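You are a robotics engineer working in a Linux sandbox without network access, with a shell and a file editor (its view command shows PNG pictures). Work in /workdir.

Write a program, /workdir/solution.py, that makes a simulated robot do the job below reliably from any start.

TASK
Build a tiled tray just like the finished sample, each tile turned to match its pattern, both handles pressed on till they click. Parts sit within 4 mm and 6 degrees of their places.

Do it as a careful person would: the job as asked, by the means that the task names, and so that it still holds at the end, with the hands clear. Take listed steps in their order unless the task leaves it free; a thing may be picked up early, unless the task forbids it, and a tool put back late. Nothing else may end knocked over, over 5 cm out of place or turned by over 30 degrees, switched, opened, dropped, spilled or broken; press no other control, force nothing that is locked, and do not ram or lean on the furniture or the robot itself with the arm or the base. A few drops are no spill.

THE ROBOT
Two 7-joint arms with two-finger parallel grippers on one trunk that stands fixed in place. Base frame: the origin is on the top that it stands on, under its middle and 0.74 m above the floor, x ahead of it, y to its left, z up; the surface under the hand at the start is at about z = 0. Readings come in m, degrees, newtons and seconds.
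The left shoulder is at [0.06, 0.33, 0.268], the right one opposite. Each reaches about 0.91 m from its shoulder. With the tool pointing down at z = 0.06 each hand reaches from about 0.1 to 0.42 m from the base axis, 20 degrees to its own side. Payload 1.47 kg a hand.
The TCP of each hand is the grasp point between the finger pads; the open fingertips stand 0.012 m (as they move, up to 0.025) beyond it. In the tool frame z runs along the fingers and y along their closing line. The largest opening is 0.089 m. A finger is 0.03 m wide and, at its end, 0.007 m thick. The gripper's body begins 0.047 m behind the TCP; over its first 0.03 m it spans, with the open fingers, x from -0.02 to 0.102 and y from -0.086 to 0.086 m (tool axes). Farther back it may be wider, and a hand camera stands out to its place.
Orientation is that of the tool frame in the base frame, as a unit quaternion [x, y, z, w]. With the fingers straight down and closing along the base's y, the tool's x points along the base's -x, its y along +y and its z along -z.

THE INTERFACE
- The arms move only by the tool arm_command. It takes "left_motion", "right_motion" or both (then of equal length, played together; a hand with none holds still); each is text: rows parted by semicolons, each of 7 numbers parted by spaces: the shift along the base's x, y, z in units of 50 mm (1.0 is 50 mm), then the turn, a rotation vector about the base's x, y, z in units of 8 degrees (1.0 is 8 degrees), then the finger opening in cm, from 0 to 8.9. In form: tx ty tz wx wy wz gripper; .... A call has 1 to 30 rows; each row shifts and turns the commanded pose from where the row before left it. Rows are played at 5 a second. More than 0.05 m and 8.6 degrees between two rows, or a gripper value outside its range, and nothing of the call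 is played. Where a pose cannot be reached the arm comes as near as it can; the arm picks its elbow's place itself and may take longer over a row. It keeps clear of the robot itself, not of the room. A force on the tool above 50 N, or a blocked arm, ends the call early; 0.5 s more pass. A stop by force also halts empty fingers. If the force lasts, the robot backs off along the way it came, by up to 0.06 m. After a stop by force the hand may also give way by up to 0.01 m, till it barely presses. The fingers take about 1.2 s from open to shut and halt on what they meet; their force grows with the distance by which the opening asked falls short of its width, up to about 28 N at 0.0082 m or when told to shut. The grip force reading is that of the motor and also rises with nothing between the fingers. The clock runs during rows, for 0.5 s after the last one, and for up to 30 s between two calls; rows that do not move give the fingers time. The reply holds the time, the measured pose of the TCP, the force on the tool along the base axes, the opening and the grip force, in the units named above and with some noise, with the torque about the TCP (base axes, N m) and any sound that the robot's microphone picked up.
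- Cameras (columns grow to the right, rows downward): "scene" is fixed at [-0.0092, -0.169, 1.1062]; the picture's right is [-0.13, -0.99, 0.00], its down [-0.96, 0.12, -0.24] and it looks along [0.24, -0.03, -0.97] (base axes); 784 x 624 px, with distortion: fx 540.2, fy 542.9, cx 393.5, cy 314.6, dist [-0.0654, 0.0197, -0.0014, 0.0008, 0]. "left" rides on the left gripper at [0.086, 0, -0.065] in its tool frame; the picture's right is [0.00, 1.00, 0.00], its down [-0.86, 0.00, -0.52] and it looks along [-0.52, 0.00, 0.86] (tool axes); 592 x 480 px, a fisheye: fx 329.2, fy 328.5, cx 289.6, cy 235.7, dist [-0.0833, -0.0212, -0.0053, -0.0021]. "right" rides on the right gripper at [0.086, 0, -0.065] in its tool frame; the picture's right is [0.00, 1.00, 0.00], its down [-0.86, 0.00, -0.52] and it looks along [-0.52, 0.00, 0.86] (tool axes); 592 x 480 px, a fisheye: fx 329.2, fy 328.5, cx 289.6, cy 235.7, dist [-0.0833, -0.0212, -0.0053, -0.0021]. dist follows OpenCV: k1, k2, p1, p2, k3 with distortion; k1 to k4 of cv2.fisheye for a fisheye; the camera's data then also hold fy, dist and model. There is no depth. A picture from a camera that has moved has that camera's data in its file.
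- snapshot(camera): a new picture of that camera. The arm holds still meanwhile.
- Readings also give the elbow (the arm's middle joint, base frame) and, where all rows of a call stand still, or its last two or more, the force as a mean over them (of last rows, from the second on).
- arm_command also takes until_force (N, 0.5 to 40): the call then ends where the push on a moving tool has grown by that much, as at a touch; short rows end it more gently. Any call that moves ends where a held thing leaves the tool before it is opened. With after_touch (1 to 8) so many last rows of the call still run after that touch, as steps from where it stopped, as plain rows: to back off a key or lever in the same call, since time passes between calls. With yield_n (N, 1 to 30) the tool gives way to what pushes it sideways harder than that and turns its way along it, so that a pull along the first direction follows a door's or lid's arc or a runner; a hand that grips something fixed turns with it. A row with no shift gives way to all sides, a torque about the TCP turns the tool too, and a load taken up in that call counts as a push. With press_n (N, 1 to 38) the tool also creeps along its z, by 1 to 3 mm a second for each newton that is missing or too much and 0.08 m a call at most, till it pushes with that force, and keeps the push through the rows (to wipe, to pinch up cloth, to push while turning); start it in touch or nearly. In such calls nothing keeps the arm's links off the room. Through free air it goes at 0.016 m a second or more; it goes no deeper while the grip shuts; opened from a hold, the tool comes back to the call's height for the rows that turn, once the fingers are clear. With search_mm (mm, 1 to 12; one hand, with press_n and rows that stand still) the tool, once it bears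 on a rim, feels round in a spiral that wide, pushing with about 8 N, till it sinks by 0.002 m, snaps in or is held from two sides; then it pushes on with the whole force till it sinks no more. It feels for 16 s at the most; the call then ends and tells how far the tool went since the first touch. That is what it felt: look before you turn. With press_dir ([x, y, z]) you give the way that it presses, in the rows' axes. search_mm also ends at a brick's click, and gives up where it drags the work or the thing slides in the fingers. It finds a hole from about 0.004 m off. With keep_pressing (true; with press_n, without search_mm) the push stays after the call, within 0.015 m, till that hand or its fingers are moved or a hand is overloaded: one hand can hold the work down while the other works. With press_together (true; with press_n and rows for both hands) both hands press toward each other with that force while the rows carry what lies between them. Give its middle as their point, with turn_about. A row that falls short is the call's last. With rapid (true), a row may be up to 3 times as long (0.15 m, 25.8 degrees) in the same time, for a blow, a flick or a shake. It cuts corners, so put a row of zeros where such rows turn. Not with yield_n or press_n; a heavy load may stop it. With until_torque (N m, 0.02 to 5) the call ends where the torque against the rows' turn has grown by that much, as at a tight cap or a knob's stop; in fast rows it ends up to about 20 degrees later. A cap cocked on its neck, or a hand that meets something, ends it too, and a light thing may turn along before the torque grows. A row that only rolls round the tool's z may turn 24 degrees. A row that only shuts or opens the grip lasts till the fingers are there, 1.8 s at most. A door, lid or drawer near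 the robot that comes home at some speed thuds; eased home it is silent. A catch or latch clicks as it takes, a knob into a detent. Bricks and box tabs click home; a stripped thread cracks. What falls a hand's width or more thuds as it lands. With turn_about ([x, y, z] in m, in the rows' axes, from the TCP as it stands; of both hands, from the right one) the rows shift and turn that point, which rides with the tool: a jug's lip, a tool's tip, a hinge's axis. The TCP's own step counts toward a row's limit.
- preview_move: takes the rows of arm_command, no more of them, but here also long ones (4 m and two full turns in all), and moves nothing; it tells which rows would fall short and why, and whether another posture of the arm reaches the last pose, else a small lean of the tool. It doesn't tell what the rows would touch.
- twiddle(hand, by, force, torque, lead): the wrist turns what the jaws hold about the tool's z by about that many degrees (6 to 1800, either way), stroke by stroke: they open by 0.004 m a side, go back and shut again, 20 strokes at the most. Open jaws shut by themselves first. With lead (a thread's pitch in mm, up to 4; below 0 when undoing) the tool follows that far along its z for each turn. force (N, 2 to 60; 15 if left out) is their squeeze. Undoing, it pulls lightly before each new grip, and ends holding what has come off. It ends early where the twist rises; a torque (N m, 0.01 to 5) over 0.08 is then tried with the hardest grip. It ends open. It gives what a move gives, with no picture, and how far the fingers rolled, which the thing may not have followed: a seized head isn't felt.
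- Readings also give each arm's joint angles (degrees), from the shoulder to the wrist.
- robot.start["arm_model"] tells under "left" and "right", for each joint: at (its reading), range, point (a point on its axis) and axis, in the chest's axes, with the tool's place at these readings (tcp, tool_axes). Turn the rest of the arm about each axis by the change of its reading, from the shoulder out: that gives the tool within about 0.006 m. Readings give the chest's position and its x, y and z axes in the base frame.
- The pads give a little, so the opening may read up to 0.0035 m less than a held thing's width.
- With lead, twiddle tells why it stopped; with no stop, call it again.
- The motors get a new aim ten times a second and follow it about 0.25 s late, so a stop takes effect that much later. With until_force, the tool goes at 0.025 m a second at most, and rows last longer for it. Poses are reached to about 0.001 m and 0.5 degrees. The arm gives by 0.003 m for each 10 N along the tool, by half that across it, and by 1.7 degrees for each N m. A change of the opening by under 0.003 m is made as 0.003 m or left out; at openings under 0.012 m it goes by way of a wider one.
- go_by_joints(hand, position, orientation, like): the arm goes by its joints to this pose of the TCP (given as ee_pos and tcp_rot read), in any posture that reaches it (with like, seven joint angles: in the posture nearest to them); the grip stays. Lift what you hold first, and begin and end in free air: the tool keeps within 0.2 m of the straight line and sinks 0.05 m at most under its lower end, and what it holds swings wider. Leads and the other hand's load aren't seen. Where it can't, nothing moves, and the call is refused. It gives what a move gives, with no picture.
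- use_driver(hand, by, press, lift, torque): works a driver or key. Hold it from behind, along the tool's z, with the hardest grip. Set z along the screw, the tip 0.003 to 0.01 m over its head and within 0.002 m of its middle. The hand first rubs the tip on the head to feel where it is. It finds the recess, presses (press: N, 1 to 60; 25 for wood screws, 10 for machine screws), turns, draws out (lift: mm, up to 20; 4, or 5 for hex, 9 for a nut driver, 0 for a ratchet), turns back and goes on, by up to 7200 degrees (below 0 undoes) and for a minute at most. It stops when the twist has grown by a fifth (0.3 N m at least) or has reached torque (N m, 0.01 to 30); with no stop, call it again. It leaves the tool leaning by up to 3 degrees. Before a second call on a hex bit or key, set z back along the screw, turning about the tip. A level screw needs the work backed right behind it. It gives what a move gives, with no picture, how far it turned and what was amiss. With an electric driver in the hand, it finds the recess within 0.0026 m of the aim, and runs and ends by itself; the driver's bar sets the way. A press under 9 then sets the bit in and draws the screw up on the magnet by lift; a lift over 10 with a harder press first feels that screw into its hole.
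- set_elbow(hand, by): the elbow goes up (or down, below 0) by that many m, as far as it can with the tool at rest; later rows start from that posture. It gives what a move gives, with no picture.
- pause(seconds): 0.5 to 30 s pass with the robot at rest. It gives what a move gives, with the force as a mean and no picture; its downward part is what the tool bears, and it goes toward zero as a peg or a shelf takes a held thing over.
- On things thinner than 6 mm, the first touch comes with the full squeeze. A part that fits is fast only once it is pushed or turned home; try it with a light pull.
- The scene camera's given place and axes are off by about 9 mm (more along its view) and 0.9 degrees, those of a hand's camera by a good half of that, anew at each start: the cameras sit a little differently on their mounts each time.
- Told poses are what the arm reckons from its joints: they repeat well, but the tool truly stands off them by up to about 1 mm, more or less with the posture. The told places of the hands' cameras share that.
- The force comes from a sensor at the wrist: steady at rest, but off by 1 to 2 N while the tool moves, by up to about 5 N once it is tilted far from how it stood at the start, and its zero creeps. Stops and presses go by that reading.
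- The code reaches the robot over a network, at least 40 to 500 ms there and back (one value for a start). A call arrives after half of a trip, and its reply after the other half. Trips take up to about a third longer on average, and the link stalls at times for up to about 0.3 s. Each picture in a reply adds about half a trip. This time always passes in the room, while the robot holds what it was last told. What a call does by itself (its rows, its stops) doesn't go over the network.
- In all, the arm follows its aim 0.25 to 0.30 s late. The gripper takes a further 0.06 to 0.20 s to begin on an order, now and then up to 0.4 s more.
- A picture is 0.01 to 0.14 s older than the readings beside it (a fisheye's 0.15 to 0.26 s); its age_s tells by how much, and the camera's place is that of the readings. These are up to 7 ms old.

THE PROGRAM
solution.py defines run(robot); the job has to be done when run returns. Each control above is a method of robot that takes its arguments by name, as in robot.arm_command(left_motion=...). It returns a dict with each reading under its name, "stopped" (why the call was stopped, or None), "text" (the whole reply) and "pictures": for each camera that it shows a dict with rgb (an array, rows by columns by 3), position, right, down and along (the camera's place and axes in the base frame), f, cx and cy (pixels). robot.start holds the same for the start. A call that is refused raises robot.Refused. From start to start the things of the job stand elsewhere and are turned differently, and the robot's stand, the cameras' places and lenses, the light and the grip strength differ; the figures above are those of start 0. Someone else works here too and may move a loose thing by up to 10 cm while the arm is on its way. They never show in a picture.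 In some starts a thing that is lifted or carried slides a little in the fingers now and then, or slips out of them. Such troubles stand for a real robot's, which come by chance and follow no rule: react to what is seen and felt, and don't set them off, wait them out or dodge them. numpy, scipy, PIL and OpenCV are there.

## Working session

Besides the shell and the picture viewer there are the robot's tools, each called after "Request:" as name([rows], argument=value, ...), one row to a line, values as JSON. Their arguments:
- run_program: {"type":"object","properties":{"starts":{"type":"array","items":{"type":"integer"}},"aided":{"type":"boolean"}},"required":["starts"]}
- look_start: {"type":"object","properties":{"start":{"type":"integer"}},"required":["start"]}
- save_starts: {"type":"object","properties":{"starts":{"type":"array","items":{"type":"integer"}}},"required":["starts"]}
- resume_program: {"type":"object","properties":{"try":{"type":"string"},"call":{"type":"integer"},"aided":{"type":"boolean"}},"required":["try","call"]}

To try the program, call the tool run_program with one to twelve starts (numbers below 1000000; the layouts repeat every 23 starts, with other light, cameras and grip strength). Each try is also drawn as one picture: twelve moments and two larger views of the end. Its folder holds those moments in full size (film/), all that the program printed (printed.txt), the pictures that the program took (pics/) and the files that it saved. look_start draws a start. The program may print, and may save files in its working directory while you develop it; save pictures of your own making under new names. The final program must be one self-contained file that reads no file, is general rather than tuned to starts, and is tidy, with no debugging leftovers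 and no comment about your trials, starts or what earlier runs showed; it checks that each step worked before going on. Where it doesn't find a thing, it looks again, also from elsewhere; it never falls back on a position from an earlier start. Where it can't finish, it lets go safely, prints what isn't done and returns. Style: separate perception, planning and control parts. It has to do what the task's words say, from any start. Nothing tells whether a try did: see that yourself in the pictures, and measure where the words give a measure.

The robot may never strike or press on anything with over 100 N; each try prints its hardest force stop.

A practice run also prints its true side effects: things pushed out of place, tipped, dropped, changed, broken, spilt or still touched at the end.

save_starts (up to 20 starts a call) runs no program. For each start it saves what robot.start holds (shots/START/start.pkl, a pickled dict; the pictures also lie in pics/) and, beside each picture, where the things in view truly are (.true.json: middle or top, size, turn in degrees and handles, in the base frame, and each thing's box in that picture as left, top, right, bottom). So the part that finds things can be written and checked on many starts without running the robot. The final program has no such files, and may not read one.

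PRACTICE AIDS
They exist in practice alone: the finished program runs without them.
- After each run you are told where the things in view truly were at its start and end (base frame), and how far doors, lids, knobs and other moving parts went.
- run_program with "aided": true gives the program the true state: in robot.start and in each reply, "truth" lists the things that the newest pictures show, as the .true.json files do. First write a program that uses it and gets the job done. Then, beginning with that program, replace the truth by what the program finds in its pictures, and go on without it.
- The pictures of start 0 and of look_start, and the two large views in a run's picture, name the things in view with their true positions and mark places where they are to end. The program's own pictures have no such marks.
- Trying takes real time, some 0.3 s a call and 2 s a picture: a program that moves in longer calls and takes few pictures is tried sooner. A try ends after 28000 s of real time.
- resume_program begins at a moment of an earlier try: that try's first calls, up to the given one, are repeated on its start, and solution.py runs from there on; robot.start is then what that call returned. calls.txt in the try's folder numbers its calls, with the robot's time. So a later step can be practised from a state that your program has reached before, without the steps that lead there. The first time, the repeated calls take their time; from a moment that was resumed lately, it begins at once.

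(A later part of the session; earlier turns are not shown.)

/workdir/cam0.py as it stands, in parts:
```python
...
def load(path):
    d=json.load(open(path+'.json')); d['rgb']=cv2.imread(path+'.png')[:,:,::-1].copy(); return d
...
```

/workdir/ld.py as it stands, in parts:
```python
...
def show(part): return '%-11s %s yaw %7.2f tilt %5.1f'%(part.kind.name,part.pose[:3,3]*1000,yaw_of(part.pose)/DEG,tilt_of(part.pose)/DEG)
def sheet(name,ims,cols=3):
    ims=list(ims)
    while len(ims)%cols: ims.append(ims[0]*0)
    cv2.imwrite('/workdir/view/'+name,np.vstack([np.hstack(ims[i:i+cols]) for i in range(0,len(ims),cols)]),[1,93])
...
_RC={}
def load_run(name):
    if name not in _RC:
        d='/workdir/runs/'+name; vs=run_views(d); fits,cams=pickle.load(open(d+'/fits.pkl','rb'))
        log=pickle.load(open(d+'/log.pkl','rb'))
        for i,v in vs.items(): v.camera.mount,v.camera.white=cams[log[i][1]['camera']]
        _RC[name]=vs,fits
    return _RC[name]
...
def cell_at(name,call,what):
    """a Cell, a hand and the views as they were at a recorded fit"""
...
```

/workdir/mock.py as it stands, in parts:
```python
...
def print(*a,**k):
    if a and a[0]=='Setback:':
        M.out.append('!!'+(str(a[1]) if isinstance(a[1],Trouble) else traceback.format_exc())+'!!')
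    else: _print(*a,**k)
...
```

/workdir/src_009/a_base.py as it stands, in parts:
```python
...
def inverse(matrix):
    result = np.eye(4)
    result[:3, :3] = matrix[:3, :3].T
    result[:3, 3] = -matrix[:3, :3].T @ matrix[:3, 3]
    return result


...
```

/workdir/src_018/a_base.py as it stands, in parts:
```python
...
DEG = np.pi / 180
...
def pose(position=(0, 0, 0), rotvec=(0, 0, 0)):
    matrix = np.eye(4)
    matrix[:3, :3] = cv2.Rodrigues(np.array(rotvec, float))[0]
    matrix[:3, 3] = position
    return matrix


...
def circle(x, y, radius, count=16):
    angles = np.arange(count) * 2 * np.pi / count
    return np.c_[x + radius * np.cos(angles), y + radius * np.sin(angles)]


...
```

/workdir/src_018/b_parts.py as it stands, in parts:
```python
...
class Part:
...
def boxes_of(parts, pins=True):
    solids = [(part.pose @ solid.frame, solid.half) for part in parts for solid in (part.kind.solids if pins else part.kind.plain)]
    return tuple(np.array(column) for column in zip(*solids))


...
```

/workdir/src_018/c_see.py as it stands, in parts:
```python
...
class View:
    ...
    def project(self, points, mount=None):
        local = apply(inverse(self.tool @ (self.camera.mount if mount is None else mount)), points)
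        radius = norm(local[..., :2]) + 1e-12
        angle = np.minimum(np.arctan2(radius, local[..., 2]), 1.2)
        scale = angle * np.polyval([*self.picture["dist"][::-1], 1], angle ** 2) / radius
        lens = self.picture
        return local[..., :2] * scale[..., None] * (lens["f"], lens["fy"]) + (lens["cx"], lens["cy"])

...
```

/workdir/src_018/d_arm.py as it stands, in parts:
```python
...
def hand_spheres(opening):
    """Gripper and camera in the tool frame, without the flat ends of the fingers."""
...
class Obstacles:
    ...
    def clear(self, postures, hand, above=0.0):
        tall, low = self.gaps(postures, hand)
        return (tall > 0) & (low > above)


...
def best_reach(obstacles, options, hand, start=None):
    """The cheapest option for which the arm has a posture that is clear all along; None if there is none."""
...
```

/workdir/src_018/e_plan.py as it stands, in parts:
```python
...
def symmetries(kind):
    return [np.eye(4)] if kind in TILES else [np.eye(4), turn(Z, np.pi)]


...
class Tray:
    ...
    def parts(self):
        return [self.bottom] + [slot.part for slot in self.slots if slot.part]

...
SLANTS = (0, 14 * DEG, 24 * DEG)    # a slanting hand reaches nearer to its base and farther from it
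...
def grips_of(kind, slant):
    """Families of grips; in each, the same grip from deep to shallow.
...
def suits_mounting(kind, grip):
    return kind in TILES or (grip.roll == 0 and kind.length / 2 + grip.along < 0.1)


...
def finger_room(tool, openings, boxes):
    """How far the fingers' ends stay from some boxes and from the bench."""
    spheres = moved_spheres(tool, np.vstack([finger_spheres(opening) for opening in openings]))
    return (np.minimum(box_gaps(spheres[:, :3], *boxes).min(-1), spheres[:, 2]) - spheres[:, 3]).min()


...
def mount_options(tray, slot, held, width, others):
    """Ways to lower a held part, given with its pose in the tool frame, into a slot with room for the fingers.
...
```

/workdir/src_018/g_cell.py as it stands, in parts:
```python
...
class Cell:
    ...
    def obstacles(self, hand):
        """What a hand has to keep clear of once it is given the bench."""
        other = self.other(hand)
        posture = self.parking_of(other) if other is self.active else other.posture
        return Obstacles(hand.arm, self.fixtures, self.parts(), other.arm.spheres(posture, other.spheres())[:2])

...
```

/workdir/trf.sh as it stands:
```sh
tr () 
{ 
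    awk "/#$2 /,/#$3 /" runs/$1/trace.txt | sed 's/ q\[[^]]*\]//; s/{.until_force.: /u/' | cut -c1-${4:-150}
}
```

```bash
cd /workdir; cat t57.py; . trf.sh; tr 018_start17 700 712 160 | cut -c1-150 | head -50; cat src/d_arm.py
```

```text
exec(open('/workdir/ld.py').read())
fits=pickle.load(open('runs/016_start32/fits.pkl','rb'))[0]
call=[c for n,c,f in fits if n=='fit_tray' and 300<c<306][-1]
c,h,v=cell_at('016_start32',call,'fit_tray'); _RC.clear()
c.active=c.left
print([show(p) for p in c.loose], c.rack.pose[:3,3])
t=[p for p in c.loose if p.kind is BORDER][0]
print(c.right.arm.low/DEG,c.right.arm.high/DEG)
ob=c.obstacles(c.right)
for slant in SLANTS:
  for o in pick_options(t,slant,lambda g:0,c.parts()):
    ps=c.right.arm.postures(o.poses[0]); p1=c.right.arm.postures(o.poses[1])
    s='%d yaw %.0f n %d %d'%(slant/DEG,yaw_of(o.poses[0])/DEG,len(ps),len(p1))
    if len(ps):
        tall,low=ob.gaps(ps,hand_spheres(.062)); i=tall.argmax(); s+=' best tall %.3f low %.3f %s'%(tall[i],low[i],(ps[i]/DEG).round())
        r=c.plan(c.right,[o],.062); s+=' plan %s'%(r and r.cost)
    print(s)
   #700 t1473 go_ r p[ 375.8 -649.4  254.2] F[1.0, 0.9, -0.9] w88.7/0 offlike 1  
   #701 snap 140
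   #702 t1475 go_ r p[ 200.9 -658.2  256.1] F[1.0, 0.2, -0.9] w88.7/0 offlike 0  
   #703 snap 141
   #704 t1479 go_ r p[ 213.2 -473.6  254.1] F[0.6, 0.5, -0.9] w88.7/0 offlike 4  
   #705 snap 142
       fit_outlines <fit_tray m0.98 moved [-0.33 -2.45  0.64] -0.76
       take_stock <g missing []
          rack [ 0.  44.9  0. ] y0.00 t0.0
          tray bottom [ 347.1  -233.05    8.64] y118.55 t0.2
          long rail [ 272.84 -273.55   18.88] y118.66 t0.2
          long rail [ 421.28 -192.52   18.41] y118.56 t0.2
          corner tile [ 337.85 -323.99   16.94] y-151.54 t0.2
          border tile [ 313.38 -280.38   17.04] y-151.57 t0.3
          border tile [ 289.25 -236.35   17.15] y-151.63 t0.2
          corner tile [ 265.69 -192.26   17.53] y118.36 t0.1
          corner tile [ 428.1  -273.92   17.44] y-61.45 t0.1
          border tile [ 404.32 -230.17   16.11] y28.58 t0.0
          border tile [ 379.88 -186.15   16.14] y28.59 t0.0
          corner tile [ 355.89 -142.34   16.83] y28.55 t0.2
          border tile [ 382.27 -298.99   16.65] y-61.32 t0.3
          flower tile [ 357.83 -254.82   16.65] y118.53 t0.0
          flower tile [ 334.4  -210.53   16.83] y-61.54 t0.1
          border tile [ 310.08 -166.7    17.26] y118.45 t0.1
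          short rail [ 294.57 -136.88   18.48] y-151.58 t0.2
          loose short rail [ 297.67 -601.      8.7 ] y-3.89 t90.0
          loose handle [ 465.61 -491.62    6.57] y-104.61 t95.0
          loose handle [ 296.85 -718.11    5.78] y159.30 t95.0
   #706 t1511 go_ r p[ 355.9 -248.   141.8] F[1.1, 0.3, -1.2] w88.7/0 offlike 0  
   #707 snap 143
       fit_outlines <fit_tray m0.91 moved [-0.22  0.4   0.49] 0.06
       measure_tiles <make_room 
        [ 0.82 -0.05] -0.2 [-0.01  0.61] -0.3 [-0.49  0.69] -0.3 [-1.16  0.16] -0.2
        [ 1.71 -0.16] -0.0 [ 0.31 -0.68] -0.1 [-0.05 -0.32] -0.0 [-0.61 -0.  ] -0.0
        [0.99 0.44] -0.1 [0.96 0.69] -0.1 [0.53 0.06] -0.1 [0.03 0.48] -0.0
FILL short rail [-109.5    0. ] cpu 229
>>> Setback: the place of a short rail cannot be reached
RECOVER 
   #708 t1514 go_ r p[ 367.3 -243.1  142.6] F[1.0, 0.5, -0.6] w88.7/0 offlike 2  
   #709 snap 144
   #710 t1517 go_ r p[ 333.1 -248.3  141.9] F[1.2, 0.3, -1.1] w88.7/0 offlike 0  
   #711 snap 145
   #712 t1520 go_ r p[251.3  38.1 254.4] F[1.1, 0.8, -1.2] w88.7/0 offlike 1  
# ======================================================================================
# Planning: the arms and the room they move in
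# ======================================================================================

def hand_spheres(opening):
    """Gripper and camera in the tool frame, without the flat ends of the fingers."""
    tip, half = fingertip(opening), opening / 2
    parts = [beads(0.041, (0, 0, -0.15), (0, 0, -0.085)), beads(0.021, (0.045, 0, -0.105), (0.088, 0, -0.07))]
    for side in (1, -1):
        parts += [beads(0.02, (0, side * 0.04, -0.088), (0, side * (half + 0.023), tip - 0.063), step=0.02),
                  beads(0.016, (0, side * (half + 0.006), tip - 0.035))]
    return np.vstack(parts)


def finger_spheres(opening):
    """The flat ends of the fingers in the tool frame."""
    return np.array([(x, side * (opening / 2 + 0.0035), fingertip(opening) - back, 0.0035)
                     for x in np.linspace(-0.012, 0.012, 5) for side in (1, -1) for back in (0.0035, 0.012)])


class Arm:
    """Kinematics of one arm. Links and axes are those of the right arm folded up; the left one mirrors it."""

    FOLDED = np.array([0, 0, 0, np.pi, 0, 0, 0])
    POINTS = np.array([(0, 0, .268), (0, 0, .268), (0, 0, .561), (.0525, 0, .561), (.13, 0, .2185),
                       (.13, 0, .2185), (.206, 0, .1215)])
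    TOOL = pose((.206, 0, -.0285), X * np.pi)
    LINKS = (beads(.048, (0, 0, .05), (0, 0, .15)),
             beads(.048, (0, 0, .19), (0, 0, .268), (0, .04, .268)),
             beads(.047, (0, .085, .268), (0, .085, .375), (0, 0, .385), (0, 0, .44)),
             beads(.046, (0, 0, .48), (.0525, 0, .561), (.0525, -.04, .561)),
             beads(.045, (.0525, -.08, .561), (.13, -.08, .48), (.13, 0, .48), (.13, 0, .42)),
             np.vstack([beads(.042, (.13, 0, .385), (.13, -.01, .35)),
                        beads(.033, (.13, -.04, .335), (.13, -.07, .29), (.13, -.072, .2185))]),
             beads(.043, (.13, -.035, .2185), (.13, .04, .2185), (.206, 0, .2185), (.206, 0, .16)))
    LIMIT_MARGIN = 7 * DEG

    def __init__(self, side, model):
        self.side = side
        mirror = 1 if side == "right" else -1
        self.base = np.array([*model["point"][0][:2], 0.0])
        self.axes = np.array([Z * mirror, Y, Z * mirror, Y, -Z * mirror, Y, -Z * mirror])
        self.points = self.POINTS + self.base
        self.tool = shift(*self.base) @ self.TOOL
        self.links = [moved_spheres(shift(*self.base), link * [1, mirror, 1, 1]) for link in self.LINKS]
        self.low, self.high = np.array(model["range"]).T * DEG + [[self.LIMIT_MARGIN], [-self.LIMIT_MARGIN]]
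        self.high[3] += DEG                             # near the base the elbow has to fold nearly shut
        self.low[3], self.low[5] = 45 * DEG, 10 * DEG   # neither the elbow nor the wrist is ever straight

    def frames(self, postures):
        """How each link is moved from the folded arm: [..., 8, 4, 4]."""
        postures = np.asarray(postures) - self.FOLDED
        frames = [np.broadcast_to(np.eye(4), postures.shape[:-1] + (4, 4))]
        for joint, (axis, point) in enumerate(zip(self.axes, self.points)):
            step = frames[0].copy()
            step[..., :3, :3] = rotations(axis, postures[..., joint])
            step[..., :3, 3] = point - step[..., :3, :3] @ point
            frames.append(frames[-1] @ step)
        return np.stack(frames, -3)

    def tool_poses(self, postures):
        return self.frames(postures)[..., 7, :, :] @ self.tool

    def spheres(self, postures, hand):
        """Centres [..., n, 3], radii and link numbers of the arm with the given spheres on its tool."""
        links = self.links + [moved_spheres(self.tool, hand)]
        frames = self.frames(postures)
        centres = [link[:, :3] @ np.swapaxes(frames[..., i, :3, :3], -1, -2) + frames[..., i, None, :3, 3]
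                   for i, link in enumerate(links)]
        numbers = np.repeat(np.arange(8), [len(link) for link in links])
        return np.concatenate(centres, -2), np.vstack(links)[:, 3], numbers

    def postures(self, tool):
        """Postures within the joints' ranges that reach a pose, in closed form for a sweep of the last joint."""
        axes, shoulder, elbow, wrist = self.axes, self.points[0], self.points[3], self.points[4]
        roll = np.tile(np.linspace(self.low[6], self.high[6], 57), 4)
        first, second = np.repeat([[0, 0, 1, 1], [0, 1, 0, 1]], 57, axis=1)
        moved = tool @ inverse(self.tool)
        wrist_turn = moved[:3, :3] @ rotations(axes[6], -roll)
        centre = apply(moved, self.points[6]) + rotate(wrist_turn, wrist - self.points[6])
        fore, upper = wrist - elbow, shoulder - elbow
        bend = angles_giving(axes[3], fore, upper, (fore @ fore + upper @ upper - norm(centre - shoulder) ** 2) / 2)[1]
        from_fore = elbow - wrist + rotate(rotations(axes[3], -bend), upper)
        from_wrist = unrotate(wrist_turn, shoulder - centre)
        twist = np.choose(first, angles_giving(axes[4], axes[5], from_fore, dot(axes[5], from_wrist)))
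        nod = angle_about(axes[5], from_wrist, unrotate(rotations(axes[4], twist), from_fore))
        lower = rotations(axes[3], bend) @ rotations(axes[4], twist) @ rotations(axes[5], nod)
        upper_turn = wrist_turn @ np.swapaxes(lower, -1, -2)
        lean = np.choose(second, angles_giving(axes[1], axes[2], axes[0], rotate(upper_turn, axes[2]) @ axes[0]))
        swing = angle_about(axes[0], rotate(rotations(axes[1], lean), axes[2]), rotate(upper_turn, axes[2]))
        rest = np.swapaxes(rotations(axes[0], swing) @ rotations(axes[1], lean), -1, -2) @ upper_turn
        swivel = angle_about(axes[2], X, rotate(rest, X))
        found = wrap(np.c_[swing, lean, swivel, bend, twist, nod, roll]) + self.FOLDED
        return found[self.within_range(found)]

    def within_range(self, postures, slack=0.0):
        return ((postures >= self.low - slack - 1e-9) & (postures <= self.high + slack + 1e-9)).all(-1)

    def follow(self, postures, goal, steps=4):
        """Where postures drift when rows take the tool straight to a goal: [steps, n, 7]; nan if they fail."""
        start, trail = self.tool_poses(postures[0]), []
        for share in np.arange(1, steps + 1) / steps:
            aim = blend(start, goal, share)
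            for _ in range(2):
                frames = self.frames(postures)
                tools = frames[:, 7] @ self.tool
                axes = rotate(frames[:, :7, :3, :3], self.axes)
                points = rotate(frames[:, :7, :3, :3], self.points) + frames[:, :7, :3, 3]
                jacobian = np.concatenate([np.cross(axes, tools[:, None, :3, 3] - points), axes], -1)
                twist = np.cross(tools[:, :3, :3], aim[:3, :3], axis=-2).sum(-1) / 2
                error = np.c_[aim[:3, 3] - tools[:, :3, 3], twist]
                gram = np.swapaxes(jacobian, 1, 2) @ jacobian + 1e-5 * np.eye(6)
                postures = postures + rotate(jacobian, np.linalg.solve(gram, error[..., None])[..., 0])
            reached = norm(self.tool_poses(postures)[:, :3, 3] - aim[:3, 3]) < MM
            trail.append(np.where(reached[:, None], postures, np.nan))
        return np.array(trail)

    def awkwardness(self, postures):
        """Small for an upright elbow, an untwisted forearm and joints far from their stops."""
        elbow = self.frames(postures)[..., 3, :, :] @ np.append(self.points[3], 1)
        room = np.minimum(postures - self.low, self.high - postures)
        return (0.5 * abs(postures[..., 2]) + 0.5 * abs(postures[..., 4]) + 0.15 * postures[..., 4] ** 2
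                + 3 * (0.57 - elbow[..., 2]) + 2 * np.maximum(0.25 - room, 0).sum(-1))


MAST = np.vstack([beads(.05, (0, 0, .03), (0, 0, .05)), beads(.035, (.05, 0, .09), (-.08, 0, .09)),
                  beads(.022, (0, 0, .12), (-.2, 0, .8))])


def sphere_gaps(centres, radii, others, other_radii):
    """The least gap between two sets of spheres, for each leading index."""
    squares = (dot(centres, centres)[..., None] + dot(others, others)[..., None, :]
               - 2 * centres @ np.swapaxes(others, -1, -2))
    return (np.sqrt(np.maximum(squares, 0)) - radii[:, None] - other_radii).min((-1, -2))


def self_gaps(centres, radii, links):
    pairs = ((links <= 1, links >= 4), (links == 2, links >= 5), ((links == 3) | (links == 4), links == 7))
    gaps = [sphere_gaps(centres[..., a, :], radii[a], centres[..., b, :], radii[b]) for a, b in pairs]
    forearm = sphere_gaps(centres[..., links == 5, :], radii[links == 5], centres[..., links == 7, :], radii[links == 7])
    return np.min(gaps + [forearm + 0.01], 0)


class Obstacles:
    """All that one arm has to keep clear of."""

    def __init__(self, arm, fixtures, parts, other_arm_spheres):
        self.arm, self.other = arm, other_arm_spheres
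        self.fixtures = boxes_of(fixtures) if fixtures else None
        self.parts = boxes_of(parts) if parts else None

    def gaps(self, postures, hand):
        """For each posture, the room to spare toward tall things, and toward the bench and the parts on it."""
        centres, radii, links = self.arm.spheres(postures, hand)
        gap = self_gaps(centres, radii, links) - 0.015
        centres, radii = centres[..., links > 1, :], radii[links > 1]
        tall = [gap, sphere_gaps(centres, radii, MAST[:, :3], MAST[:, 3]) - 0.012,
                sphere_gaps(centres, radii, *self.other) - 0.025]
        if self.fixtures:
            tall.append((box_gaps(centres, *self.fixtures).min(-1) - radii).min(-1) - 0.008)
        low = centres[..., 2] - radii
        near = low < 0.1
        if self.parts and near.any():
            low[near] = np.minimum(low[near], box_gaps(centres[near], *self.parts).min(-1)
                                   - np.broadcast_to(radii, low.shape)[near])
        return np.min(tall, 0), low.min(-1)

    def clear(self, postures, hand, above=0.0):
        tall, low = self.gaps(postures, hand)
        return (tall > 0) & (low > above)


class Reach:
    """A way to use an arm: the tool's poses from the first on, the posture for the first, and what it costs."""

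    def __init__(self, poses, cost=0.0, **details):
        self.poses, self.cost, self.posture = poses, cost, None
        self.__dict__.update(details)


def travel(a, b):
    return norm((a - b) * (1, 1, .7, 1, .7, .5, .35))


def best_reach(obstacles, options, hand, start=None):
    """The cheapest option for which the arm has a posture that is clear all along; None if there is none."""
    arm = obstacles.arm
    postures = [arm.postures(option.poses[0]) for option in options]
    owners = np.repeat(np.arange(len(options)), [len(found) for found in postures])
    if not len(owners):
        return None
    postures = np.vstack(postures)
    costs = arm.awkwardness(postures) + np.array([option.cost for option in options])[owners]
    if start is not None:
        costs += 0.5 * travel(postures, start)
    best, order = None, np.argsort(costs)
    for batch in np.array_split(order, len(order) // 40 + 1):
        if best and costs[batch[0]] > best.cost:
            break
        batch = batch[obstacles.clear(postures[batch], hand)]
        for owner in np.unique(owners[batch]):
            chosen = batch[owners[batch] == owner]
            trail = postures[chosen][None]
            for goal in options[owner].poses[1:]:
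                alive = np.isfinite(trail[-1]).all(-1)
                chosen, trail = chosen[alive], trail[:, alive]
                if len(chosen):
                    trail = np.concatenate([trail, arm.follow(trail[-1], goal)])
            alive = arm.within_range(trail, 2 * DEG).all(0)
            if not alive.any():
                continue
            chosen, trail = chosen[alive], trail[:, alive]
            tall, low = (gap.min(0) for gap in obstacles.gaps(trail, hand))
            total = np.where((tall > 0) & (low > 0), costs[chosen] + 50 * np.maximum(0.025 - tall, 0), np.inf)
            if total.min() < (best.cost if best else np.inf):
                best = Reach(**{k: v for k, v in vars(options[owner]).items() if k != "cost"}, cost=total.min())
                best.posture = postures[chosen[total.argmin()]]
    return best


# Lean of the shoulder and bend of the elbow, in degrees, for stops on a way that is not straight.
STOPOVERS = np.array([(-25, 110), (-5, 110), (15, 110), (-25, 140), (-5, 140), (-16, 155), (-25, 163)])


def plan_route(obstacles, start, goal, hand, refused, carrying):
    """Postures to pass on the way to a goal, each leg straight in the joints; None if no way is clear.

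    Legs like those that the robot has refused are left out. A load is kept low, so that it has not far to fall.
    """
    arm = obstacles.arm
    ends = np.array([start, goal])
    tall_floor, low_floor = (min(want, gap.min() - 0.003) for want, gap in zip((0.005, 0.012), obstacles.gaps(ends, hand)))

    @functools.lru_cache(None)
    def leg_clear(i, j):
        if any(travel(nodes[i], a) + travel(nodes[j], b) < 0.45 for a, b in refused):
            return False
        postures = np.linspace(nodes[i], nodes[j], int(travel(nodes[i], nodes[j]) / 0.06) + 4)
        tall, low = obstacles.gaps(postures, hand)
        path = arm.tool_poses(postures)[:, :3, 3]
        bulge = norm(path - np.linspace(path[0], path[-1], len(path))).max()
        return (tall.min() > tall_floor and low.min() > low_floor and bulge < 0.18
                and path[:, 2].min() > min(path[0, 2], path[-1, 2]) - 0.035)

    nodes = [start, goal]
    if leg_clear(0, 1):
        return [goal]
    stops = [arm.follow(end[None], shift(z=rise) @ arm.tool_poses(end))[-1, 0] for end in ends for rise in (0.04, 0.12, 0.22)]
    for share, (lean, bend) in itertools.product((0, .25, .5, .75, 1), STOPOVERS * DEG):
        swing, _, swivel, _, _, _, roll = (1 - share) * start + share * goal
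        stops.append(np.array([swing + swivel, lean, 0, bend, 0, np.pi - lean - bend, roll]))
        stops.append(np.array([swing, lean, swivel, bend, 0, np.pi - lean - bend, roll]))
    stops = np.array(stops)
    stops = stops[arm.within_range(stops, 2 * DEG)]
    nodes += list(stops[obstacles.clear(stops, hand, 0.012)])
    heights = arm.tool_poses(np.array(nodes))[:, 2, 3]
    lengths = travel(np.array(nodes)[:, None], np.array(nodes)[None]) + 0.3 + 15 * carrying * np.maximum(heights - 0.09, 0)
    for _ in range(400):
        total, before = dijkstra(lengths, indices=0, return_predecessors=True)
        if total[1] > 100:
            return None
        path = [1]
        while path[0] != 0:
            path.insert(0, before[path[0]])
        blocked = next(((i, j) for i, j in zip(path, path[1:]) if not leg_clear(i, j)), None)
        if blocked is None:
            return [nodes[i] for i in path[1:]]
        lengths[blocked] = 1000
    return None


def viewing_options(target, distance, unlike=None):
    """Tool poses from which the camera has a point in its clear field; costlier if turned like a given yaw."""
    options = []
    in_tool = apply(NOMINAL_MOUNT, np.array([0, -np.sin(12 * DEG), np.cos(12 * DEG)]) * distance)
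    for yaw, pitch in itertools.product(np.arange(0, 360, 30) * DEG, (0, 15 * DEG, -15 * DEG)):
        tool = tool_pose((0, 0, 0), yaw, pitch)
        tool[:3, 3] = target - apply(tool, in_tool)
        cost = 0.0 if pitch >= 0 else 0.8
        if unlike is not None:
            cost += sum(3 * max(1 - abs(wrap(yaw - other)) / (75 * DEG), 0) for other in unlike)
        options.append(Reach([tool], cost, yaw=yaw))
    return options
```

```bash
cd /workdir; cat > t71.py <<'E'
exec(open('/workdir/ld.py').read())
run,call=sys.argv[1],int(sys.argv[2])
fits=pickle.load(open(f'runs/{run}/fits.pkl','rb'))[0]
call=[c for n,c,f in fits if n=='fit_tray' and c<=call][-1]
c,h,v=cell_at(run,call,'fit_tray'); _RC.clear()
c.active=c.left
for p in c.parts(): print(show(p))
slot=[s for s in c.tray.slots if not s.part][0]
ob=c.obstacles(c.right)
for slant in SLANTS:
  for fam in grips_of(slot.kind,slant):
    for g in fam:
      if not suits_mounting(slot.kind,g): continue
      held=Part(slot.kind,inverse(g.pose))
      rooms=[finger_room(c.tray.bottom.pose@slot.start@ht@g.pose,(g.width,g.width+.006),boxes_of(c.parts()))*1000 for ht in symmetries(slot.kind)]
      o=mount_options(c.tray,slot,held,g.width,c.parts())
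      r=o and best_reach(ob,o,hand_spheres(g.width+.006))
      print(round(slant/DEG),round(g.along*1000),round(g.cost,2),np.array(rooms),len(o),r and round(r.cost,1))
E
python3 t71.py 018_start17 707 | head -50
```

```text
rack        [ 0.  44.9  0. ] yaw    0.00 tilt   0.0
tray bottom [ 347.1  -233.05    8.64] yaw  118.55 tilt   0.2
long rail   [ 272.84 -273.55   18.88] yaw  118.66 tilt   0.2
long rail   [ 421.28 -192.52   18.41] yaw  118.56 tilt   0.2
corner tile [ 337.85 -323.99   16.94] yaw -151.54 tilt   0.2
border tile [ 313.38 -280.38   17.04] yaw -151.57 tilt   0.3
border tile [ 289.25 -236.35   17.15] yaw -151.63 tilt   0.2
corner tile [ 265.69 -192.26   17.53] yaw  118.36 tilt   0.1
corner tile [ 428.1  -273.92   17.44] yaw  -61.45 tilt   0.1
border tile [ 404.32 -230.17   16.11] yaw   28.58 tilt   0.0
border tile [ 379.88 -186.15   16.14] yaw   28.59 tilt   0.0
corner tile [ 355.89 -142.34   16.83] yaw   28.55 tilt   0.2
border tile [ 382.27 -298.99   16.65] yaw  -61.32 tilt   0.3
flower tile [ 357.83 -254.82   16.65] yaw  118.53 tilt   0.0
flower tile [ 334.4  -210.53   16.83] yaw  -61.54 tilt   0.1
border tile [ 310.08 -166.7    17.26] yaw  118.45 tilt   0.1
short rail  [ 294.57 -136.88   18.48] yaw -151.58 tilt   0.2
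short rail  [ 297.67 -601.      8.7 ] yaw   -3.89 tilt  90.0
handle      [ 465.61 -491.62    6.57] yaw -104.61 tilt  95.0
handle      [ 296.85 -718.11    5.78] yaw  159.30 tilt  95.0
0 -1 0.0 [-2. -2.] 0 []
0 -1 0.28 [3.5 3.5] 4 0.2
0 -16 0.64 [-2.78 -1.99] 0 []
0 -16 0.92 [2.72 3.51] 4 0.1
0 -32 1.28 [-2.81 -2.  ] 0 []
0 -32 1.56 [2.69 3.5 ] 4 0.0
0 -60 2.4 [-2.86 -2.02] 0 []
0 -60 2.67 [0.5  0.43] 4 0.1
0 -1 0.0 [-2. -2.] 0 []
0 -1 0.28 [3.5 3.5] 4 0.2
0 -16 0.64 [-1.99 -2.78] 0 []
0 -16 0.92 [3.51 2.72] 4 0.1
0 -32 1.28 [-2.   -2.81] 0 []
0 -32 1.56 [3.5  2.69] 4 0.0
0 -60 2.4 [-2.02 -2.86] 0 []
0 -60 2.67 [0.43 0.5 ] 4 0.1
14 -1 0.0 [-4.94 -5.01] 0 []
14 -1 0.28 [0.56 0.49] 4 0.2
14 -16 0.64 [-4.99 -4.96] 0 []
14 -16 0.92 [0.51 0.54] 4 0.2
14 -32 1.28 [-5.03 -4.92] 0 []
14 -32 1.56 [0.47 0.58] 4 0.2
14 -60 2.4 [-5.8  -5.01] 0 []
14 -60 2.67 [-0.32  0.49] 2 0.2
14 -1 0.0 [-5.01 -4.94] 0 []
14 -1 0.28 [0.49 0.56] 4 0.2
14 -16 0.64 [-5.76 -5.  ] 0 []
14 -16 0.92 [-0.29  0.5 ] 4 0.3
14 -32 1.28 [-5.79 -5.01] 0 []
14 -32 1.56 [-0.32  0.49] 2 0.4
```

```bash
cd /workdir; . trf.sh; tr 018_start27 754 780 160 | grep -v "tile \[" | grep -v "go_\|snap" | cut -c1-150;  tr 018_start27 936 985 160 | grep -v "tile \[" | grep -v "snap" | cut -c1-150; grep "loose handle" runs/018_start27/trace.txt | tail -14
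```

```text
   #754 t1381 arm r p[424.8  26.3  88.6] F[1.4, 0.2, 0.4] w16.8/0   
   #755 t1382 arm r p[424.8  26.  143.1] F[1.2, -0.2, -0.1] w16.8/0   
   #756 t1383 arm r p[395.   15.1 140.7] F[1.4, 0.2, 0.3] w16.8/0   
       fit_outlines <fit_tray m0.98 moved [0.78 0.88 0.68] 0.03
       fit_part <part_in m0.99 moved [-0.11 -0.28  1.01] [-0.01 -0.02 -0.07]
FILL handle [-109.5    0. ] cpu 218
>>> Setback: no hand can take a handle
RECOVER 
   #758 t1387 arm r p[395.3  15.  140.5] F[1.5, 0.3, 0.1] w88.8/0   
       fit_outlines <fit_tray m0.98 moved [-0.75 -1.2   0.3 ] -0.04
       take_stock <g missing []
          rack [  0.   291.36   0.  ] y0.00 t0.0
          tray bottom [318.81   4.66   8.3 ] y10.62 t0.2
          long rail [303.34  87.74  18.15] y10.64 t0.2
          long rail [334.18 -78.3   18.42] y10.69 t0.2
          short rail [426.32  24.78  18.7 ] y100.49 t0.2
          short rail [211.15 -15.55  17.88] y100.64 t0.2
          handle [425.95  24.74  67.7 ] y100.69 t0.3
          loose handle [ 444.39 -533.82    5.94] y-2.59 t95.0
FILL handle [-109.5    0. ] cpu 235
>>> Setback: no hand can take a handle
RECOVER 
   #937 t1752 go_ r p[ 189.1 -133.3  254.9] F[1.9, 0.0, 0.2] w88.8/0 offlike 3  
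       fit_outlines <fit_tray m0.97 moved [-0.22 -0.2   0.38] 0.03
       take_stock <g missing []
          rack [  0.   291.36   0.  ] y0.00 t0.0
          tray bottom [318.94   4.89   8.38] y10.64 t0.2
          long rail [303.45  87.94  18.47] y10.66 t0.2
          long rail [334.37 -78.09  18.27] y10.71 t0.1
          short rail [426.47  25.03  18.63] y100.51 t0.2
          short rail [211.31 -15.39  18.11] y100.66 t0.2
          handle [426.18  24.86  67.63] y100.72 t0.2
          loose handle [ 444.85 -533.36    5.96] y-2.82 t95.0
FILL handle [-109.5    0. ] cpu 370
>>> Setback: no hand can take a handle
RECOVER 
   #939 t1775 go_ r p[296.7  -5.4 141.9] F[1.6, 0.1, 0.2] w88.8/0 offlike 0  
   #941 t1778 go_ r p[293.3  11.4 142.5] F[1.8, -0.3, 0.2] w88.8/0 offlike 2  
   #943 t1782 go_ r p[288.6 287.6 254.3] F[1.6, 0.1, 0.4] w88.8/0 offlike 3  
   #945 t1784 go_ r p[392.1 273.  254.2] F[1.3, -0.2, 0.5] w88.8/0 offlike 0  
   #947 t1786 go_ r p[217.3  31.  256.7] F[1.7, 0.1, 0.3] w88.8/0 offlike 4  
   #949 t1788 go_ r p[396.   -9.8 254.5] F[1.4, -0.1, 0.4] w88.8/0 offlike 2  
   #951 t1790 go_ r p[ 479.3 -201.7  256.3] F[1.9, -0.2, 0.4] w88.8/0 offlike 3  
   #953 t1792 go_ r p[ 452.2 -414.9  256.4] F[1.9, 0.1, 0.4] w88.8/0 offlike 0  
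   #955 t1797 go_ r p[ 196.8 -410.7  254.8] F[1.3, 0.2, 0.4] w88.8/0 offlike 3  
   #957 t1799 go_ r p[ 244.7 -208.7  254.7] F[1.6, 0.0, 0.3] w88.8/0 offlike 1  
       fit_outlines <fit_tray m0.98 moved [ 0.19 -0.54  0.52] 0.03
       take_stock <g missing []
          rack [  0.   291.36   0.  ] y0.00 t0.0
          tray bottom [319.13   4.35   8.52] y10.67 t0.2
          long rail [303.6   87.38  18.64] y10.69 t0.2
          long rail [334.59 -78.63  18.37] y10.74 t0.2
          short rail [426.64  24.53  18.93] y100.54 t0.3
          short rail [211.5  -15.98  18.09] y100.69 t0.2
          handle [426.28  24.33  67.93] y100.74 t0.2
          loose handle [ 444.54 -533.17    6.15] y-2.46 t95.0
FILL handle [-109.5    0. ] cpu 388
PICK right handle [ 444.54 -533.17    6.15] y-2.46 t95.0 cost 9.1 tilt 14 roll -95 along 31 open 23
   #959 t1818 arm r p[ 244.9 -209.1  254.6] F[1.6, 0.0, 0.3] w23.2/0   
   #960 t1820 go_ r p[ 407.2 -531.9   83.2] F[1.4, 0.0, 0.1] w23.2/0 offlike 4  
       fit_loose <pick m0.88 handle [ 444.28 -531.93    5.94] y-2.24 t95.0 moved [-0.27  1.23 -0.2 ]
   #962 t1822 arm r p[ 407.2 -530.5   49.7] F[1.9, -0.2, 0.3] w23.2/0   
   #963 t1824 arm r p[ 406.6 -530.8   28.7] F[1.7, -0.2, 1.0] w22.8/0 u3} stopped in row 6 (right hand): TOUCH 
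       feel <come_down [-0.1  -0.34  0.93] [0.04 0.22 0.06]
   #964 t1826 arm r p[ 406.8 -530.9   29.2] F[2.3, -0.6, 2.7] w11.2/28   
   #965 t1827 arm r p[ 406.4 -530.6   83.5] F[1.6, -0.3, -0.5] w11.2/28   
       fit_part <measure_held m1.00 moved [-0.64 -0.38 -1.61] [ 0.65  1.21 -0.21]
       fit_part <measure_held m1.00 moved [-0.54 -0.38 -0.8 ] [ 0.31  1.01 -0.36]
PASS_ON 
   #967 t1829 go_ r p[ 343.  -357.8  102.5] F[1.2, -0.3, -0.3] w11.2/28 offlike 0  
   #968 t1832 go_ r p[323.7 -16.3 116.5] F[0.9, -1.0, -0.1] w11.2/28 offlike 2  
   #969 t1833 arm l p[162.7 611.9 300.3] F[-0.6, 0.2, 0.4] w30.8/0   
   #970 t1836 go_ l p[375.1  69.1 167.6] F[-1.1, 0.7, 0.8] w30.8/0 offlike 1  
   #971 t1840 arm l p[375.9  11.2 112.1] F[-1.2, 1.1, 0.8] w30.8/0 u6}  
       feel <pass_on [ 0.39 -0.46  0.47] [ 0.05 -0.01 -0.17]
   #972 t1841 arm l p[376.   11.4 111.9] F[-0.5, 1.2, 0.6] w11.2/27   
   #973 t1842 arm r p[323.6 -16.4 116.6] F[0.8, -0.8, 0.7] w31.2/0   
   #974 t1845 arm r p[306.1 -70.3 172.3] F[0.7, -0.7, 0.7] w31.2/0   
   #975 t1848 go_ r p[ 320.5 -478.7  299.3] F[2.1, -0.2, 0.3] w31.2/0 offlike 1  
PASS_ON 
   #976 t1854 go_ l p[332.  237.9 105.7] F[-0.4, 0.0, 0.6] w10.8/28 offlike 0  
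   #977 t1856 go_ l p[344.8  16.4 100.1] F[-1.9, 1.5, 0.6] w10.8/28 offlike 2  
   #978 t1860 go_ r p[392.7 -97.   99.7] F[0.0, -0.9, 1.4] w31.2/0 offlike 1  
   #979 t1864 arm r p[392.6 -16.7  99.7] F[0.3, -0.8, 1.8] w31.2/0 u6}  
       feel <pass_on [-0.51 -0.16 -0.35] [ 0.08 -0.16 -0.04]
   #980 t1865 arm r p[392.7 -16.8  99.9] F[0.0, -0.8, 2.7] w10.8/28   
   #981 t1866 arm l p[344.6  17.  100.1] F[-1.8, 1.4, 1.1] w31.2/0   
   #982 t1869 arm l p[344.3  96.9 100.2] F[-1.9, 1.4, 1.2] w31.2/0   
   #983 t1873 go_ l p[162.7 611.8 300.4] F[-0.7, 0.1, 0.5] w31.2/0 offlike 0  
MOUNT 
   #984 t1877 go_ r p[ 328.7 -119.9  223. ] F[2.1, -0.1, -0.8] w10.8/28 offlike 1  
   #985 t1879 go_ r p[170.7   8.5 139.2] F[1.8, 0.0, -0.5] w10.8/28 offlike 2  
          loose handle [ 321.   -401.53   39.91] y171.58 t0.0
          loose handle [ 444.34 -533.52    6.07] y-2.85 t95.0
          loose handle [ 321.26 -401.49   39.68] y171.69 t0.0
          loose handle [ 444.47 -533.03    6.06] y-2.52 t95.0
          loose handle [ 444.39 -533.82    5.94] y-2.59 t95.0
          loose handle [ 444.07 -534.62    5.81] y-3.76 t95.0
          loose handle [ 444.28 -533.36    6.  ] y-2.69 t95.0
          loose handle [ 444.44 -533.36    5.81] y-2.74 t95.0
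          loose handle [ 444.48 -533.24    5.88] y-2.61 t95.0
          loose handle [ 444.53 -533.4     5.95] y-2.56 t95.0
          loose handle [ 444.45 -533.6     5.84] y-2.61 t95.0
          loose handle [ 444.51 -533.31    5.93] y-2.76 t95.0
          loose handle [ 444.85 -533.36    5.96] y-2.82 t95.0
          loose handle [ 444.54 -533.17    6.15] y-2.46 t95.0
```

```bash
cd /workdir; cat > t72.py <<'E'
exec(open('/workdir/ld.py').read())
vs,fits=load_run('018_start27'); ims=[]
for c in (954,961):
    v=vs[c]; im=cv2.resize(np.ascontiguousarray(v.picture['rgb'][...,::-1]),None,fx=1.5,fy=1.5)
    for y,col in ((-.890,(0,0,255)),(-.900,(0,255,0)),(-.910,(255,0,0))):
        P=v.project(np.array([(x,y+.29136,0) for x in np.arange(.1,.75,.01)]))
        for u,w in (P+.5)*1.5-.5:
            if np.isfinite(u): cv2.circle(im,(int(u),int(w)),1,col,-1)
    ims.append(im)
sheet('a.jpg',ims,2)
E
python3 t72.py
```

```text
(no output)
```

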